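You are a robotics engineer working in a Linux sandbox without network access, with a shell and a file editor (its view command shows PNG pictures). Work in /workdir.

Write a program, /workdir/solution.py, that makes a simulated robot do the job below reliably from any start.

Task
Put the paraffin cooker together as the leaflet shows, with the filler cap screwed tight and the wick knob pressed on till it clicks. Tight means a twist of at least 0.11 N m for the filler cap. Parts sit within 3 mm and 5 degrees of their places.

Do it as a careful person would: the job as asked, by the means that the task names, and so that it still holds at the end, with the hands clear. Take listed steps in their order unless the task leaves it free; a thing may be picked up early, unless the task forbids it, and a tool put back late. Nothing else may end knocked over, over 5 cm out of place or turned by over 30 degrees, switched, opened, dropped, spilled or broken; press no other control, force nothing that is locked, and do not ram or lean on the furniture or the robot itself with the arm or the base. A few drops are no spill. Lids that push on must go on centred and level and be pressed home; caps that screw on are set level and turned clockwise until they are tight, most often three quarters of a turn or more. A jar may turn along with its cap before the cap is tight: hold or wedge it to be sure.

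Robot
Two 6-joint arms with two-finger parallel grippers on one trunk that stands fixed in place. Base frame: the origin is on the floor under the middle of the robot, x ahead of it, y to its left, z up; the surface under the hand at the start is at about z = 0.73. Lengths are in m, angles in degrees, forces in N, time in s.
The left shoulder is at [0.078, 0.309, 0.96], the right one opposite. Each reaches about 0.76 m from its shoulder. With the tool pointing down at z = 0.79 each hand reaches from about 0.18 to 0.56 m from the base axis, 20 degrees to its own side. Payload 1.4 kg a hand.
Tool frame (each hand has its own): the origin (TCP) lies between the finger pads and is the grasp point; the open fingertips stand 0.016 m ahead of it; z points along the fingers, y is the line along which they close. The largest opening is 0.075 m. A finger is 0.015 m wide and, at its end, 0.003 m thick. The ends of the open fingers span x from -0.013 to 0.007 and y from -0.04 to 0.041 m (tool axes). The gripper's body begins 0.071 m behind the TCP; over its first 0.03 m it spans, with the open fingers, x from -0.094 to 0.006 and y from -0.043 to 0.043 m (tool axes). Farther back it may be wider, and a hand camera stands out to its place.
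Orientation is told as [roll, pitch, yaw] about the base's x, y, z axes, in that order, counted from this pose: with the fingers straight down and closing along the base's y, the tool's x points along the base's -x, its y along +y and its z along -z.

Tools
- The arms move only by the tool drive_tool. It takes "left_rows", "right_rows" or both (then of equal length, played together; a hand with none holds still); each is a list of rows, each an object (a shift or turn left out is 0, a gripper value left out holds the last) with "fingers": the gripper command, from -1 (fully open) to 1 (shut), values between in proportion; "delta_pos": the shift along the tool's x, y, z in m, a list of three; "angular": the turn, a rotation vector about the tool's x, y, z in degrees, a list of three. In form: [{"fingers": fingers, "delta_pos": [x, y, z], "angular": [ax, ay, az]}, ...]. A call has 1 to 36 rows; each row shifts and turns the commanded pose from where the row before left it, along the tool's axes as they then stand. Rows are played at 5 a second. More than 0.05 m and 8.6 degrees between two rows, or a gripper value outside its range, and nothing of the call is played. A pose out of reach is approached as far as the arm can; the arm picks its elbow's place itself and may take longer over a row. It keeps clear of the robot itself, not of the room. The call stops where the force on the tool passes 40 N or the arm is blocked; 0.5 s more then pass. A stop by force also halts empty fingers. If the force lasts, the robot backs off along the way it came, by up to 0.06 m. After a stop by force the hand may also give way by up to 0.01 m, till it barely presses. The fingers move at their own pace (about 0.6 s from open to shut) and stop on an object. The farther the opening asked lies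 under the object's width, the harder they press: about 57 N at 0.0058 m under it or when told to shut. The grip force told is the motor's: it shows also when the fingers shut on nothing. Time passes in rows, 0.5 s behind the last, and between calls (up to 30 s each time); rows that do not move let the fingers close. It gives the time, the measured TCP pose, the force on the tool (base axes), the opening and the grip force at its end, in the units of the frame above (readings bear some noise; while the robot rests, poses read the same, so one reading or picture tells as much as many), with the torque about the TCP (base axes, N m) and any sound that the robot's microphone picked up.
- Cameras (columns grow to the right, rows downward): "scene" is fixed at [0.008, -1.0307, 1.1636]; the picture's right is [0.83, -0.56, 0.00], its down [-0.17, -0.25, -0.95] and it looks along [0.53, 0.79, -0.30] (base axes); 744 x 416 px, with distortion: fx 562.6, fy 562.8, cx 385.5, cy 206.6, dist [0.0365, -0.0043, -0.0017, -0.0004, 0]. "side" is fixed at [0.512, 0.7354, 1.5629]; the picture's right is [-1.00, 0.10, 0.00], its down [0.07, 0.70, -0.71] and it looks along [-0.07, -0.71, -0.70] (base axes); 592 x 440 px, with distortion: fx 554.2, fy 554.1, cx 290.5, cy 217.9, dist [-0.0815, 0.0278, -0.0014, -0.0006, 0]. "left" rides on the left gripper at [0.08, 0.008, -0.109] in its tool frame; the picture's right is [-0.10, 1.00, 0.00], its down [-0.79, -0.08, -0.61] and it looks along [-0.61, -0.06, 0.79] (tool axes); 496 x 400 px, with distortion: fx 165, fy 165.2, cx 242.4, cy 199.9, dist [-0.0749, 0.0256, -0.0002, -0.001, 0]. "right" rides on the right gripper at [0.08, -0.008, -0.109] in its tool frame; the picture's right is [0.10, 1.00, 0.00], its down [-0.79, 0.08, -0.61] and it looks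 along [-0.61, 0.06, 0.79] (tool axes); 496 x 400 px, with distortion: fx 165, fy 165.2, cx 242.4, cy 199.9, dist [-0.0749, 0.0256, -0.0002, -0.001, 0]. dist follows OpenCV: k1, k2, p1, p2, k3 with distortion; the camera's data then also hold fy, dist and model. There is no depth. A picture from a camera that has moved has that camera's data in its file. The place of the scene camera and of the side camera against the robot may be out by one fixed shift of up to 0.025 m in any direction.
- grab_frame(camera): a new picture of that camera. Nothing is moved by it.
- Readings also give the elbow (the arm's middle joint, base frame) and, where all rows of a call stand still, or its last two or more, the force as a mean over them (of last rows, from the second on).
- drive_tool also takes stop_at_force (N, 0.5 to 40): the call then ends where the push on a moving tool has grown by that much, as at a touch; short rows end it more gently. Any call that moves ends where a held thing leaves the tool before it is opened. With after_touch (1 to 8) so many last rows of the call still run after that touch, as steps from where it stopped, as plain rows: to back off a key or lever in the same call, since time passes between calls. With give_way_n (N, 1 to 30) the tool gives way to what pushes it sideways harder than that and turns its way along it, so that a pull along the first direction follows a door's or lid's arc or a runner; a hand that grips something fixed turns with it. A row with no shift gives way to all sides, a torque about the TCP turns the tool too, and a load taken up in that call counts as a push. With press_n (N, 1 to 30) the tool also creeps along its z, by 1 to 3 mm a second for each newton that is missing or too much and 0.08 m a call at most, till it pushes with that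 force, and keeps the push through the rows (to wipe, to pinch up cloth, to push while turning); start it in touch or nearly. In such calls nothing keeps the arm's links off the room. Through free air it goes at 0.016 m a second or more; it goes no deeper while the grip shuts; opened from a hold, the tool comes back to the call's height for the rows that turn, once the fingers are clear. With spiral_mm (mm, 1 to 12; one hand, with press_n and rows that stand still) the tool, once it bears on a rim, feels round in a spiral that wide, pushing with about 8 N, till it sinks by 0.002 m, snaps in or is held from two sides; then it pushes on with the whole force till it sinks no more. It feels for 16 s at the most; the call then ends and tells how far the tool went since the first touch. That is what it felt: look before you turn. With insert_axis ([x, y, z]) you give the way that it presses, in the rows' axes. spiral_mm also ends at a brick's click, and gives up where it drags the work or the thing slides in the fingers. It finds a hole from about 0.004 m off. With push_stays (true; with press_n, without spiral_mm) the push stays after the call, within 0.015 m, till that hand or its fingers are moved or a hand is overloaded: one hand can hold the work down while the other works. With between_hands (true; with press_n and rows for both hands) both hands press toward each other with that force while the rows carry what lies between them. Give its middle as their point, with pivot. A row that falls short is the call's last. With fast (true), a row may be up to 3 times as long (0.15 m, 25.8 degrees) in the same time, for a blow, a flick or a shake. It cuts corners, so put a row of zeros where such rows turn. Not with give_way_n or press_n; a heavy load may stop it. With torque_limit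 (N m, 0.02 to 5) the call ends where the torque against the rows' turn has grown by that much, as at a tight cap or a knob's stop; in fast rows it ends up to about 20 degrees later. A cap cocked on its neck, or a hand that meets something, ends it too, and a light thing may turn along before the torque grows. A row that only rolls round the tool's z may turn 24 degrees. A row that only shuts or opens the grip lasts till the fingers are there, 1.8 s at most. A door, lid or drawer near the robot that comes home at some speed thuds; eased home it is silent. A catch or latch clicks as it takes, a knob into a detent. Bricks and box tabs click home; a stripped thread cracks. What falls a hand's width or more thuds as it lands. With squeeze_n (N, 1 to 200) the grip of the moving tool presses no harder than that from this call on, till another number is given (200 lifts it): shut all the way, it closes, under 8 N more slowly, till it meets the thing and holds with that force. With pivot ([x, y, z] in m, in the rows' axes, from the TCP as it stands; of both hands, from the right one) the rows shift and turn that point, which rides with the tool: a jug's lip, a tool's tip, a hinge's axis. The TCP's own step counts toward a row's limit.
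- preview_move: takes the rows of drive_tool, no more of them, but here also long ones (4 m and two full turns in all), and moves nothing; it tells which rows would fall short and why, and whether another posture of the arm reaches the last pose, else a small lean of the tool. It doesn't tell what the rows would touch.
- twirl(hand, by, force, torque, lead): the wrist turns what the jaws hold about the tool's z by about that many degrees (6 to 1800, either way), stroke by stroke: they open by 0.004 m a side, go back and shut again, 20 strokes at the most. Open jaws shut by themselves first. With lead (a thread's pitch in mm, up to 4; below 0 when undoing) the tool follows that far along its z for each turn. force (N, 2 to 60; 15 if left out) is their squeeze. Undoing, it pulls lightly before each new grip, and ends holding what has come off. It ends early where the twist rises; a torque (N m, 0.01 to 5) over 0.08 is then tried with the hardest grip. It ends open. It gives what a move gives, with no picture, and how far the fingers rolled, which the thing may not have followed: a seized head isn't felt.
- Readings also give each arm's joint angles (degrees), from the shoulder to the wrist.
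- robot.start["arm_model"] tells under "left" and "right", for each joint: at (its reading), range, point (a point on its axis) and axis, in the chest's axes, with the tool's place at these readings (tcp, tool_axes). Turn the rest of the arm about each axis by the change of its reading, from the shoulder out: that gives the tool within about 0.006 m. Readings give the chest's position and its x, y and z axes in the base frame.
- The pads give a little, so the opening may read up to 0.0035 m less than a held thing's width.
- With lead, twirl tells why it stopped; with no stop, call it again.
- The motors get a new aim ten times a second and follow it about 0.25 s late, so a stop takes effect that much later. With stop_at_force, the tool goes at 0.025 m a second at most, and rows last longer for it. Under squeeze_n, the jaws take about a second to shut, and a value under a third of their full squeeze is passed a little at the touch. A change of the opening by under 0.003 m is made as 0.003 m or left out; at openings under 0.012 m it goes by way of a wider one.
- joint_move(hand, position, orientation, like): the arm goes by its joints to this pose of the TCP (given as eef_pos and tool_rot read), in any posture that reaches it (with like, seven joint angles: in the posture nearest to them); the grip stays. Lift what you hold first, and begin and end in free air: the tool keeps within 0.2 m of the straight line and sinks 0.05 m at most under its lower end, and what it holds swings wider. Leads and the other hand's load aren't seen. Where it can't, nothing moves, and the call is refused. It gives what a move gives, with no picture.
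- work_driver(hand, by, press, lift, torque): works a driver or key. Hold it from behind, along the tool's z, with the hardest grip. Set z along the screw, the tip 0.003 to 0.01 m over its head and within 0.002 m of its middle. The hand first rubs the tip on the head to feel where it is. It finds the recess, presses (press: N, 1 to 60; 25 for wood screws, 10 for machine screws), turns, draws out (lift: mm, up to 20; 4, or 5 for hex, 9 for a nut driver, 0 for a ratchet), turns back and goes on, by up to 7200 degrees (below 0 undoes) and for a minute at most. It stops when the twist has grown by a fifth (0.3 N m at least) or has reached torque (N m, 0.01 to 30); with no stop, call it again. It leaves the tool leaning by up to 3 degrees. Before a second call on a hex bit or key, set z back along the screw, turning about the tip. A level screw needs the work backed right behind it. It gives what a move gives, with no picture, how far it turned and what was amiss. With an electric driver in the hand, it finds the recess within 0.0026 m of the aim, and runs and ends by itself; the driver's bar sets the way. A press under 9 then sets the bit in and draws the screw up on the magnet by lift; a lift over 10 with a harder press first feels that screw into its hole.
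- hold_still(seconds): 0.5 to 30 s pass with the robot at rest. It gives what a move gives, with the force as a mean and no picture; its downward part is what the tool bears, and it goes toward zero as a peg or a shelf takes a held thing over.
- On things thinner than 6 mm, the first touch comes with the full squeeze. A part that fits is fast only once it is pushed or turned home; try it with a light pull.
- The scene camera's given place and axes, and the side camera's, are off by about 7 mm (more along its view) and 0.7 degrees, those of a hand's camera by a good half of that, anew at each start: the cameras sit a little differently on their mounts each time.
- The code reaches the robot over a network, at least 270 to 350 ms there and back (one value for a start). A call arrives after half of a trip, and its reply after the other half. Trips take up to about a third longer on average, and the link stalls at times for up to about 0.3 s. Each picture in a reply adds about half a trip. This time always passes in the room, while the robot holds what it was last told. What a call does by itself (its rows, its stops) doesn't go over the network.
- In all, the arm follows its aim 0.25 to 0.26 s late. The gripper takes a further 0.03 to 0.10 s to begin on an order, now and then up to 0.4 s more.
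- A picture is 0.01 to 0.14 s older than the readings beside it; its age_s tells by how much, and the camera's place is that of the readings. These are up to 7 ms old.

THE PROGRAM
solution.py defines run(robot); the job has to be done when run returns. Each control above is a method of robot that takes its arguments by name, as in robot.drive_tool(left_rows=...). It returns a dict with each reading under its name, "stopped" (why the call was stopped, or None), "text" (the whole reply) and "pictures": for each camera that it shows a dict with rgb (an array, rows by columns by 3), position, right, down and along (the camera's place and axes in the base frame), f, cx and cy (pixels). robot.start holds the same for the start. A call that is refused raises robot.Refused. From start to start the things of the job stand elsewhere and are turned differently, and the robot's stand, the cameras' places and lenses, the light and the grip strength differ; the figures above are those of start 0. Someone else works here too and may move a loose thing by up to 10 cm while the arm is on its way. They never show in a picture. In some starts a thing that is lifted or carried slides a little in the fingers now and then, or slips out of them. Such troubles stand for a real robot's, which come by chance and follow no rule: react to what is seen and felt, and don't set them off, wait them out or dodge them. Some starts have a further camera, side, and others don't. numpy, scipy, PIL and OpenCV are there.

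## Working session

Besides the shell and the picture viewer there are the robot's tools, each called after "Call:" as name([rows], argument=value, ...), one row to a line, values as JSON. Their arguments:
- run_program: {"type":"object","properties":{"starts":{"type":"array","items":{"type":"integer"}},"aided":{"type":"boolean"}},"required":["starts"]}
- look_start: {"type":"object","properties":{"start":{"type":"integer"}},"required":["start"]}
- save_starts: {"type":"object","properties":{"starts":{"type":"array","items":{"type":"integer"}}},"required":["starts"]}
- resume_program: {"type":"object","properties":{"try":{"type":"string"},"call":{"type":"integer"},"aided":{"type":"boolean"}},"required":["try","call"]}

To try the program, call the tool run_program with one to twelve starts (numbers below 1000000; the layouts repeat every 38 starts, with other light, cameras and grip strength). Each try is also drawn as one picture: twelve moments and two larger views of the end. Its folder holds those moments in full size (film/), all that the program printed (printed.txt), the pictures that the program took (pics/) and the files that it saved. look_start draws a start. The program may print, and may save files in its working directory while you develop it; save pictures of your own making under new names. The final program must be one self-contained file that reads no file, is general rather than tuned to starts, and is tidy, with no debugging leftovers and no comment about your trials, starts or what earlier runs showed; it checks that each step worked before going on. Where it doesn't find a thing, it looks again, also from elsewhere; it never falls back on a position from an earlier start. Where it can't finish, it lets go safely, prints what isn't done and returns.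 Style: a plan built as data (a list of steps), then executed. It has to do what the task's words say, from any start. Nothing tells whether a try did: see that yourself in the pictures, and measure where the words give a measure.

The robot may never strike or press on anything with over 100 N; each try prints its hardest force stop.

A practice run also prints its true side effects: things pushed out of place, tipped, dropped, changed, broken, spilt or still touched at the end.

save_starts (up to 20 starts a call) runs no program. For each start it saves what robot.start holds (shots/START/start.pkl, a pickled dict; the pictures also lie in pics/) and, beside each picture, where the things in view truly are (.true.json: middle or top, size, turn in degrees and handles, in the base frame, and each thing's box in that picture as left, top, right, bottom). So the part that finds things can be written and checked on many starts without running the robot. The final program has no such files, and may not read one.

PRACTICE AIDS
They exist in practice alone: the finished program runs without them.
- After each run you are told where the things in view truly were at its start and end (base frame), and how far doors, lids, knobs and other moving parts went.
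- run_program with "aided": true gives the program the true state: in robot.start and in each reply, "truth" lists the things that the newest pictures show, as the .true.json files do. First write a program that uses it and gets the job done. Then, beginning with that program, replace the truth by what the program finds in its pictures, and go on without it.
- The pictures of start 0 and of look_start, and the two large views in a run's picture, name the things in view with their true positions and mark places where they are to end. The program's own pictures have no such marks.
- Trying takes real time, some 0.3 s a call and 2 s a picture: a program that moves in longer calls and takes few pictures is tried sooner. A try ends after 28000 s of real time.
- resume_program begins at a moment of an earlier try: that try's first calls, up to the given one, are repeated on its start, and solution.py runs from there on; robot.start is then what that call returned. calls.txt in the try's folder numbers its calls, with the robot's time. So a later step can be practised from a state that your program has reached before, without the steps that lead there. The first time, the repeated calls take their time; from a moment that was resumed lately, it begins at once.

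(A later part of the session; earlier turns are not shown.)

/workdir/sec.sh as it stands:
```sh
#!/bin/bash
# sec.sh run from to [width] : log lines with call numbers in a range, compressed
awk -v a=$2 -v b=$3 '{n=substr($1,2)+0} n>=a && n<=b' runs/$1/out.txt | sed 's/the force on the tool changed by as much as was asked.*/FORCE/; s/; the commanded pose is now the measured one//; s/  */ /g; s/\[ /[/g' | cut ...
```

```bash
cd /workdir && cat brief.sh; for r in runs/024_start*; do echo "### $r"; grep -E "SAYS|PRINT|rake |shove|tip |LOOK FOR| set_down cooker tank|set_down tank" $r/out.txt | grep -v "set_down" | cut -c1-170 | grep -viE "fell short|falls short|preview|rows? .*reach" | head -14; cat $r/printed.txt | tail -2; done
```

```text
#!/bin/bash
# brief.sh run [from to] : the story of a run
./sec.sh $1 ${2:-0} ${3:-99999} 400 | grep -E "==|DROP|inspect|take |tip |PRINT|FAILED|TRUE|rake|Error|LOOK" | sed 's/; trying again//; s/PRINT [a-z]* [a-z 0-9]*: /!! /; s/ t [0-9]* real [0-9]*//; s/\.\([] ]\)/\1/g; s/filler //g; s/flame //g; s/wick //g; s/burner //g' | grep -v "tip .* to None" | awk '{k=$0; sub(/^\[[0-9]*\]/,"",k); if (k!=p) print; p=k}' | cut -c1-${4:-135}
### runs/024_start1012
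[101]    SAYS heard: snap
[182]    SAYS stopped in row 24 (left hand): the torque grew by the amount asked; the commanded pose is now the measured one
[195]    SAYS stopped in row 3 (left hand): the torque grew by the amount asked; the commanded pose is now the measured one
### runs/024_start1013
[89]    SAYS heard: snap
[171]    SAYS stopped in row 14 (left hand): the torque grew by the amount asked; the commanded pose is now the measured one
[193] PRINT put in wick carrier: the right hand cannot bring the wick carrier there; trying again
[194]    SAYS stopped in row 5 (right hand): the held thing left the tool; the commanded pose is now the measured one
[194] LOOK FOR wick carrier
[208]  tip wick carrier [ 290.4 -317.1  752.3] tilt 90 to None  t 446 real 1196
[208]  tip wick carrier [ 290.4 -317.1  752.3] tilt 90 to 90 at [ 340. -420.    0.]  t 446 real 1197
[235]  tip wick carrier [ 357.3 -429.   752.3] tilt 89 to 20 at [ 310. -330.    0.]  t 503 real 1255
put in wick carrier: the right hand cannot bring the wick carrier there; trying again
### runs/024_start1014
[103]    SAYS heard: snap
[196]    SAYS stopped in row 18 (left hand): the torque grew by the amount asked; the commanded pose is now the measured one
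[209]    SAYS stopped in row 3 (left hand): the torque grew by the amount asked; the commanded pose is now the measured one
### runs/024_start1015
[102]    SAYS heard: snap
[185]    SAYS stopped in row 14 (right hand): the torque grew by the amount asked; the commanded pose is now the measured one
### runs/024_start1016
[102]    SAYS heard: snap
[181]    SAYS stopped in row 14 (left hand): the torque grew by the amount asked; the commanded pose is now the measured one
### runs/024_start1017
[100]    SAYS heard: snap
[181]    SAYS stopped in row 23 (left hand): the torque grew by the amount asked; the commanded pose is now the measured one
[194]    SAYS stopped in row 3 (left hand): the torque grew by the amount asked; the commanded pose is now the measured one
### runs/024_start1018
[103]    SAYS heard: snap
[183]    SAYS stopped in row 24 (left hand): the torque grew by the amount asked; the commanded pose is now the measured one
[196]    SAYS stopped in row 3 (left hand): the torque grew by the amount asked; the commanded pose is now the measured one
### runs/024_start1019
[103]    SAYS heard: snap
[188]    SAYS stopped in row 3 (left hand): the torque grew by the amount asked; the commanded pose is now the measured one
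### runs/024_start1020
[34] PRINT put in filler strainer: the filler strainer is not where it was; trying again
[34] LOOK FOR filler strainer
[123]    SAYS heard: snap
[208]    SAYS stopped in row 24 (left hand): the torque grew by the amount asked; the commanded pose is now the measured one
[221]    SAYS stopped in row 2 (left hand): the torque grew by the amount asked; the commanded pose is now the measured one
put in filler strainer: the filler strainer is not where it was; trying again
### runs/024_start1021
[102]    SAYS heard: snap
[184]    SAYS stopped in row 24 (left hand): the torque grew by the amount asked; the commanded pose is now the measured one
[197]    SAYS stopped in row 3 (left hand): the torque grew by the amount asked; the commanded pose is now the measured one
### runs/024_start1022
[123]    SAYS heard: snap
[203]    SAYS stopped in row 14 (left hand): the torque grew by the amount asked; the commanded pose is now the measured one
[285] PRINT put in outer flame tube: the outer flame tube is not where it was; trying again
[288] LOOK FOR outer flame tube
[581] PRINT put in pot stand: the pot stand is off centre; trying again
put in outer flame tube: the outer flame tube is not where it was; trying again
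put in pot stand: the pot stand is off centre; trying again
### runs/024_start1023
[124]    SAYS heard: snap
[204]    SAYS stopped in row 24 (left hand): the torque grew by the amount asked; the commanded pose is now the measured one
[217]    SAYS stopped in row 2 (left hand): the torque grew by the amount asked; the commanded pose is now the measured one
[506] PRINT put in cooker top: the cooker top is not where it was; trying again
[506] LOOK FOR cooker top
put in cooker top: the cooker top is not where it was; trying again
```

View /workdir/runs/024_start1022/film.png

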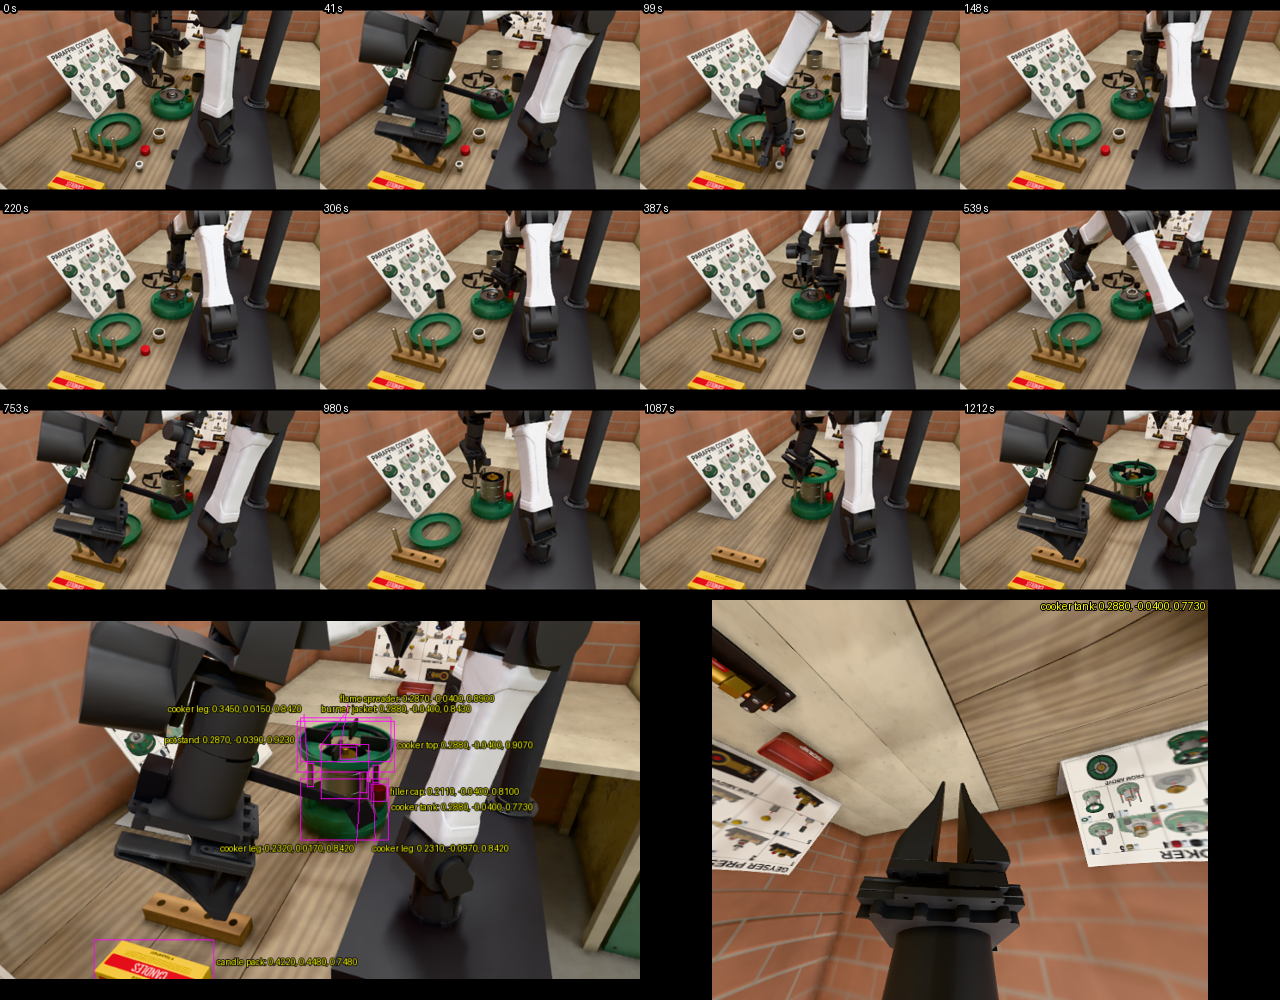

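```bash
cd /workdir && for r in runs/024_start*; do echo "### $r"; grep -E "twist" $r/out.txt | cut -c1-120 | tail -4; done; ./sec.sh 024_start1013 178 200 200
```

```text
### runs/024_start1012
[188]    twist True yaw -108 lag [-1.1 -0.   1.5] F [-1.8  1.   2.1] Mz 0.10 open 31.9
[195]    twist False yaw 8 lag [0. 0. 0.] F [ 1.4 -1.3  0.4] Mz -0.11 open 32.0
[196]    twist True yaw 5 lag [ 0.2 -1.2  1.3] F [-0.7 -0.6  0. ] Mz 0.19 open 32.0
[197]    twist True yaw 4 lag [ 0.3 -1.7  1.3] F [-2.4 -1.   1.3] Mz 0.70 open 32.0
### runs/024_start1013
[172]    twist True yaw -49 lag [ 2.2 -1.3  1.9] F [ 2.  -2.4  1.6] Mz 0.11 open 32.3
[173]    twist True yaw -52 lag [ 2.7 -1.   1.5] F [-2.6  3.1  0.5] Mz 0.17 open 32.3
[174]    twist True yaw -56 lag [ 2.9 -0.5  1.8] F [-1.3  0.5 -0.2] Mz 0.18 open 32.3
[175]    twist True yaw -58 lag [ 4.3 -2.   1.7] F [ 0.4 -2.2  2.7] Mz 0.59 open 32.3
### runs/024_start1014
[201]    twist True yaw -90 lag [1.5 0.1 1.5] F [-2.1  1.5  1.8] Mz 0.13 open 31.9
[202]    twist True yaw -90 lag [1.5 0.1 1.5] F [-1.9  1.8  1.7] Mz 0.16 open 31.9
[209]    twist False yaw -8 lag [0. 0. 0.] F [ 0.   0.6 -0.6] Mz -0.03 open 32.0
[210]    twist True yaw -9 lag [3.3 0.8 1.8] F [ 1.5 -3.4 -0.1] Mz 0.74 open 32.0
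### runs/024_start1015
[186]    twist True yaw 26 lag [ 1.2 -1.1  1.2] F [ 2.9 -0.1  2.6] Mz 0.12 open 32.4
[187]    twist True yaw 22 lag [ 1.3 -1.   1.1] F [-0.2 -0.6 -0.1] Mz 0.13 open 32.2
[188]    twist True yaw 18 lag [ 1.5 -1.3  0.9] F [-1.4 -1.5  2.3] Mz 0.15 open 32.2
[189]    twist True yaw 15 lag [ 1.6 -1.   0.9] F [-2.3 -1.9  0.9] Mz 0.25 open 32.1
### runs/024_start1016
[182]    twist True yaw -54 lag [-0.8 -0.   0.8] F [-3.2  1.1  1.4] Mz 0.18 open 32.8
[183]    twist True yaw -58 lag [-1.2 -0.   0.8] F [ 2.  -2.2  4. ] Mz 0.18 open 32.8
[184]    twist True yaw -62 lag [-0.7  0.4  0.8] F [ 2.2 -1.9  2.7] Mz 0.16 open 32.8
[185]    twist True yaw -64 lag [-0.9 -0.9  0.8] F [ 0.8 -1.4  3. ] Mz 0.57 open 32.7
### runs/024_start1017
[187]    twist True yaw -118 lag [-0.6 -0.8  1.9] F [-1.4  1.3  0.2] Mz 0.17 open 32.2
[194]    twist False yaw -5 lag [0. 0. 0.] F [ 1.7 -1.6  1.9] Mz -0.13 open 32.2
[195]    twist True yaw -7 lag [-1.  -1.   1.9] F [ 1.3 -1.5  4.9] Mz 0.18 open 32.2
[196]    twist True yaw -8 lag [ 0.1 -2.4  2. ] F [-2.9  1.4  2.2] Mz 0.62 open 32.2
### runs/024_start1018
[188]    twist True yaw -98 lag [-1.3 -0.3  2. ] F [ 2.4 -2.1  4.3] Mz 0.15 open 32.2
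[189]    twist True yaw -98 lag [-1.3 -0.3  2. ] F [ 2.  -1.8  3.8] Mz 0.15 open 32.2
[196]    twist False yaw 14 lag [0. 0. 0.] F [ 2.8 -1.5  2.4] Mz -0.09 open 32.2
[197]    twist True yaw 13 lag [ 1.5 -2.2  2.2] F [-0.8 -0.3  3.4] Mz 0.37 open 32.2
### runs/024_start1019
[188]    twist False yaw 13 lag [0. 0. 0.] F [-2.2  2.5  0.3] Mz -0.18 open 31.9
[189]    twist True yaw 9 lag [1.3 1.1 1.8] F [-1.6  0.8  2. ] Mz 0.12 open 31.8
[190]    twist True yaw 6 lag [1.6 1.2 2.1] F [ 0.8 -2.   1.9] Mz 0.12 open 31.8
[191]    twist True yaw 2 lag [1.8 1.2 2. ] F [ 0.9 -3.1  2.1] Mz 0.35 open 31.8
### runs/024_start1020
[214]    twist True yaw -98 lag [0.2 0.1 0.9] F [ 2.2 -0.9  1.6] Mz 0.16 open 32.7
[221]    twist False yaw 18 lag [0. 0. 0.] F [ 3.4 -0.6  2.6] Mz -0.17 open 32.7
[222]    twist True yaw 16 lag [-0.1 -1.3  2.3] F [-1.5  0.4  4.1] Mz 0.11 open 32.7
[223]    twist True yaw 13 lag [-0.  -1.6  2.4] F [-1.3  1.6  3.5] Mz 0.35 open 32.7
### runs/024_start1021
[190]    twist True yaw -98 lag [-0.7  0.5  1.8] F [ 1.6 -1.6  3.9] Mz 0.19 open 32.2
[197]    twist False yaw 18 lag [0. 0. 0.] F [ 1.3 -1.6  1.9] Mz -0.10 open 32.2
[198]    twist True yaw 16 lag [-0.6 -1.2  2. ] F [ 1.6 -0.9  5.9] Mz 0.19 open 32.2
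[199]    twist True yaw 15 lag [-0.5 -1.8  1.9] F [-2.   2.6  4.1] Mz 0.81 open 32.2
### runs/024_start1022
[204]    twist True yaw -28 lag [-1.8  1.8  2.3] F [-0.4 -0.3  8.9] Mz 0.12 open 32.4
[205]    twist True yaw -32 lag [-1.8  1.9  2.3] F [-1.6  1.5  8.8] Mz 0.13 open 32.4
[206]    twist True yaw -36 lag [-1.6  2.1  2.5] F [-0.2 -0.2  7.7] Mz 0.19 open 32.4
[207]    twist True yaw -38 lag [-1.6  1.7  2.5] F [-1.2  1.7  5.2] Mz 0.38 open 32.4
### runs/024_start1023
[210]    twist True yaw -109 lag [0.3 1.2 1.3] F [-3.1  1.3  2.2] Mz 0.11 open 32.7
[217]    twist False yaw 8 lag [0. 0. 0.] F [-2.1  2.5 -1. ] Mz -0.17 open 32.7
[218]    twist True yaw 6 lag [0.4 0.9 0.6] F [ 1.9 -1.3  2.7] Mz 0.14 open 32.7
[219]    twist True yaw 3 lag [-0.1  0.3  0.7] F [ 1.1 -2.7  1.3] Mz 0.32 open 32.4
[182] seen [0.71, 0.67]
[182] look 182 left tank:301/0.64/2.1 tank~:300/0.64/0.9 cap:60/0.67/5.1 cap:57/0.71/0.6
[182] == put in wick carrier t 378 real 1118
[182] take wick carrier right lean 20 yaw 30 cost 5.5
[186] look 186 right carri:176/0.65/0.9 carri~:176/0.65/0.8 tank:38/0.61/0.7 sprea:50/0.57/0.4 stand:197/0.71/1.2
[190] look 190 right carri:198/0.51/1.5 carri~:199/0.52/0.8 tank:22/0.57/0.8 jacke:20/0.64/1.3 sprea:52/0.60/1.0 stand:147/0.72/1.3
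[193] taken [10.2 0. 41.1] lag [-0.2 -0.9 -1.4] F [0.4 0.7 -1.3] Mz 0.01 open 43.2 
[193] set_down tank [0. 0. 0.]
[193] PRINT put in wick carrier: the right hand cannot bring the wick carrier there; trying again
[193] set_down None [310. -300. 0.]
[194] SAYS stopped in row 5 (right hand): the held thing left the tool
[194] LOOK FOR wick carrier
```

```bash
cd /workdir && cat src/job.py
```

```text
# --------------------------------------------------------------------------- the job

class Step:
    """What to do with which part. `heights` are a seat's over, mouth and floor on the tank, in mm."""

    def __init__(self, action, name, kind=None, places=(), heights=(), guided=True):
        self.action, self.name, self.kind = action, name, kind
        self.places, self.heights, self.guided = places, heights, guided


MIDDLE = [(0, 0)]
PLAN = [
    Step('put in', 'filler strainer', STRAINER, [NECK], (79, 78.4, 56)),
    Step('put in', 'wick knob', KNOB, [SPINDLE], (86, 86, 72)),
    Step('click', 'wick knob'),
    Step('put in', 'filler cap', CAP, [NECK], (89, 88, 74.5)),
    Step('screw', 'filler cap'),
    Step('put in', 'wick carrier', CARRIER, MIDDLE, (83, 74, 50)),
    Step('put in', 'inner flame tube', INNER_TUBE, MIDDLE, (90, 88, 72)),
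    Step('put in', 'outer flame tube', OUTER_TUBE, MIDDLE, (158, 74, 66)),
    Step('put in', 'burner jacket', JACKET, MIDDLE, (158, 75, 66)),
    Step('put in', 'flame spreader', SPREADER, MIDDLE, (161, 157, 147)),
    *(Step('put in', f'leg {number}', LEG, SOCKETS, IN_SOCKET) for number in (1, 2, 3, 4)),
    Step('put in', 'cooker top', TOP, MIDDLE, (177, 175, 163)),
    Step('put in', 'pot stand', POT_STAND, MIDDLE, (194, 192, 178), guided=False),
]
ATTEMPTS = 8
OFF_CENTRE = 2 * MM
TIGHT, MOST_TURN, CAP_DOWN = 0.22, 1100 * DEG, 69 * MM
SOCKET_GRIP, CAP_GRIP = Grip(19, 59, gap=7), Grip(34, 81.5, gap=6)


class Job(Handling):
    def __init__(self, robot):
        super().__init__(robot, [Thing(step.name, step.kind) for step in PLAN if step.kind])
        self.clicked = False

    def carry_out(self, step):
        part = next(part for part in self.parts if part.name == step.name)
        action = {'put in': self.put_in, 'click': self.click, 'screw': self.screw}[step.action]
        for attempt in range(1, ATTEMPTS + 1):
            try:
                self.find_lost()
                return action(part, step)
            except Trouble as trouble:
                if attempt == ATTEMPTS:
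                    raise
                print(f'{step.action} {step.name}: {trouble}; trying again')
                self.free_hands(part if isinstance(trouble, Moved) and not part.fell else None)

    def free_hands(self, keep=None):
        """Sets down what is held, but for `keep`, and takes the fingers off what they touch."""
        for hand in self.hands:
            if hand.held is None:
                self.back_off(hand)
        for hand in self.hands:
            if hand.held in (None, keep):
                continue
            tries = 0
            for seat in self.free_seats(hand.held, hand.held.place, tilt_of(hand.way.rest) > 0):
                try:
                    self.set_down(hand, seat)
                except NoWay:
                    continue
                except Trouble:
                    tries += 1
                if hand.held is None or tries == 4:
                    break

    def back_off(self, hand):
        room = self.room(hand)
        if room.clearance(hand.balls(hand.joints, hand.load)) < 0.008:
            hand.slide(hand.reading)
            hand.jaws(min(hand.opening + 0.012, WIDEST))
            hand.glide(shifted(hand.tool, 0.03 * UP), step=0.006)

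    # ----- the actions

    def put_in(self, part, step):
        if part.parent is self.tank:
            return
        seats = [Seat(self.tank, at, *step.heights, guides=step.guided) for at in step.places]
        seat = max((seat for seat in seats if not self.is_taken(seat, part)),
                   key=lambda seat: np.linalg.norm(seat.frame(0)[:3, 3] - self.hands[0].base))
        if not isinstance(part.parent, Hand):
            self.fetch(part, seat)
        hand = part.parent
        self.set_down(hand, seat)
        self.clicked |= part.kind is KNOB and 'snap' in hand.heard
        low, high = self.heights_seen(hand, part, seat.floor, seat.mouth)
        if low < max(0.25, high - 0.15):
            part.pose = shifted(part.pose, (seat.mouth - seat.floor) * UP)
            self.tracker.reparent(part, None)
            if high < 0.45:
                part.lose()
            raise Trouble(f'the {part.name} is not seen in its place')
        if not step.guided and self.offset_seen(hand, part) > OFF_CENTRE:
            self.tracker.reparent(part, None)
            raise Trouble(f'the {part.name} is off centre')

    def offset_seen(self, hand, part):
        """How far a new picture shows a part off the middle of the cooker's top."""
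        shot = self.shoot(hand)
        self.tracker.loosen(self.tank, spread_of(1, 0.5, 0.2, 0.5))
        self.tracker.loosen(part, spread_of(2.5, 0, 0, 1))
        self.follow(shot, self.top, 0.25)
        self.follow(shot, part)
        return np.linalg.norm((part.place - self.top.place)[:2])

    def heights_seen(self, hand, part, *heights):
        """How well a new picture shows a part on the tank at each of these heights; it is left at the first."""
        shot, qualities = self.shoot(hand), []
        self.follow(shot, self.tank, slack=NUDGED)
        for height in heights[::-1]:
            part.pose = frame(np.r_[part.pose[:2, 3], height], part.pose[:3, :3])
            fit = self.tracker.measure(shot, part)
            qualities.append(fit.quality if fit.count >= 15 else 0.4)
        return qualities[::-1]

    def click(self, knob, _):
        """Presses the knob down with shut fingers till it is heard to click."""
        if self.clicked:
            return

        def pose(height, angles):
            return fingertips_on(knob.place + (knob.kind.height + height) * UP, *angles)

        options = []
        for hand in self.hands:
            room = self.room(hand, knob, parked=True)
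            options += [(hand.strain(room, rising(pose(0, angles), 0.02), hand.bare(0)) + 2 * angles[1] ** 2
                         + 0.5 * (self.room(hand).clearance(hand.balls(hand.joints, hand.load)) > 0.03), hand, angles)
                        for angles in itertools.product(YAWS, LEANS)]
        cost, hand, angles = min(options, key=lambda option: option[0])
        if not np.isfinite(cost):
            raise Trouble('no hand reaches the knob')
        self.park(self.other(hand))
        self.go(hand, pose(0.015, angles))
        self.look(hand, self.tank)
        hand.jaws(0.0)
        hand.heard = ''
        hand.glide(pose(0.005, angles))
        hand.touch_down(pose(-0.006, angles))
        hand.press(range(8, 41, 4), lambda: 'snap' in hand.heard)
        self.clicked = 'snap' in hand.heard
        hand.glide(shifted(hand.tool, 0.015 * UP), step=0.005)
        self.tracker.loosen(self.tank, spread_of(0.7, 0, 0, 0.5))
        if not self.clicked:
            raise Trouble('the knob did not click')

    def on_tank(self, grip, at, yaw, lean):
        return grip.tool(apply(self.tank.world, np.r_[at, 0] * MM), yaw, lean)

    def screw_plan(self, cap):
        """A hand, socket, heading and lean that hold the tank, and the other hand's lean and stroke."""
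        yaws, best = np.arange(-180, 180, 10) * DEG, (np.inf,)
        for holder in self.hands:
            turner, room = self.other(holder), self.room(holder, parked=True)
            holds = []
            for at in sorted(SOCKETS, key=lambda at: np.linalg.norm(np.subtract(at, NECK)))[2:]:
                for lean in LEANS[4::2]:
                    holds.append(min((holder.strain(room, rising(self.on_tank(SOCKET_GRIP, at, yaw, lean), 0.03),
                                                    holder.bare(SOCKET_GRIP.opening), 3), at, yaw, lean)
                                     for yaw in YAWS))
            for strain, *hold in (hold for hold in holds if np.isfinite(hold[0])):
                room = self.room(turner, cap)
                room.other = holder.balls(holder.posture(self.on_tank(SOCKET_GRIP, *hold))[0], holder.bare(0.019))
                for lean in LEANS[:6]:
                    free = [np.isfinite(turner.strain(room, rising(self.on_tank(CAP_GRIP, NECK, yaw, lean), 0.025),
                                                      turner.bare(CAP_GRIP.opening), 3)) for yaw in yaws]
                    runs = [list(run) for good, run in itertools.groupby(range(len(yaws)), free.__getitem__) if good]
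                    stroke = yaws[max(runs, key=len, default=[0])]
                    if len(stroke) > 3:
                        cost = 0.3 * strain + 20 / min(len(stroke) - 1, 14) + lean
                        cut = max(len(stroke) - 13, 0) // 2
                        best = min(best, (cost, holder, hold, lean, stroke[cut:len(stroke) - cut][::-1]),
                                   key=lambda plan: plan[0])
        if not np.isfinite(best[0]):
            raise Trouble('the hands cannot hold the tank and turn the cap at once')
        return best[1:]

    def screw(self, cap, _):
        """One hand holds the tank by a socket while the other turns the cap, stroke by stroke."""
        holder, hold, lean, stroke = self.screw_plan(cap)
        turner, first, length = self.other(holder), stroke[0], stroke[0] - stroke[-1]

        def pose(turn):
            return self.on_tank(CAP_GRIP, NECK, first - turn, lean)

        def progress():
            return length / 2 + wrap(first - length / 2 - heading(turner.tool))

        self.park(turner)
        self.close_round(holder, SOCKET_GRIP, lambda: self.on_tank(SOCKET_GRIP, *hold))
        self.tracker.loosen(self.tank, spread_of(1, 0, 0, 1))
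        self.close_round(turner, CAP_GRIP, lambda: pose(0))
        for strokes_left in range(int(MOST_TURN / length), -1, -1):
            tight = self.twist_cap(turner, pose, progress, length)
            turner.slide(turner.reading)
            turner.jaws(CAP_GRIP.opening)
            self.tracker.loosen(self.tank, spread_of(0.7, 0, 0, 0.5))
            if tight or not strokes_left:
                break
            way_back = np.linspace(progress(), 0, int(length / DEG / 7) + 1)
            turner.play([turner.reading_for(pose(turn)) for turn in way_back])
            turner.rest()
            self.look(turner, self.tank)
            turner.glide(pose(0))
            turner.jaws(0.0)
        turner.glide(shifted(turner.tool, 0.025 * UP), step=0.006)
        holder.slide(holder.reading)
        holder.jaws(SOCKET_GRIP.opening)
        holder.glide(shifted(holder.tool, 0.03 * UP), step=0.006)
        self.tracker.loosen(self.tank, spread_of(1.5, 0, 0, 1))
        if not tight:
            raise Trouble('the cap does not get tight')
        low, high = self.heights_seen(turner, cap, CAP_DOWN, CAP_DOWN + 0.006)
        if low < high - 0.1:
            raise Trouble('the cap is not seen to be down on its neck')

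    def close_round(self, hand, grip, pose):
        """Grips something on the tank."""
        hand.jaws(grip.opening)
        self.go(hand, shifted(pose(), 0.025 * UP))
        self.look(hand, self.tank)
        hand.glide(shifted(pose(), 0.025 * UP))
        if not hand.lower(pose()):
            raise Trouble(f'the {hand.name} fingers met something on the tank')
        hand.jaws(0.0)
        if not grip.holds(hand.opening):
            raise Trouble(f'the {hand.name} fingers missed their hold on the tank')

    @staticmethod
    def twist_cap(hand, pose, progress, length):
        """Turns the gripped cap through one stroke; tells whether it got tight.

        Where the twist ends the turn early, the hand goes on in small steps and reads the twist after each.
        """
        def turn_to(turns, **options):
            return hand.play([hand.reading_for(shifted(pose(turn), -(0.0015 + 0.0005 * turn) * UP)) for turn in turns],
                             **options)

        turn = 0
        while turn < length - 5 * DEG:
            if turn_to([*np.arange(turn + 5 * DEG, length, 5 * DEG), length], torque_limit=0.7 * TIGHT):
                break
            turn = progress()
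            for _ in range(6):
                turn = min(turn + 4 * DEG, length)
                turn_to([turn] * 2)
                if hand.moment[2] > TIGHT:
                    return True
        return hand.moment[2] > TIGHT


def run(robot):
    job, left = Job(robot), list(PLAN)
    try:
        job.take_stock()
        while left:
            job.carry_out(left[0])
            left.pop(0)
    except (Trouble, robot.Refused) as trouble:
        print(f'Stopped: {trouble}. Not done: ' + ', '.join(f'{step.action} {step.name}' for step in left))
    try:
        job.free_hands()
        for hand in job.hands:
            job.park(hand)
    except (Trouble, robot.Refused) as trouble:
        print(f'The hands could not be taken clear: {trouble}.')
```

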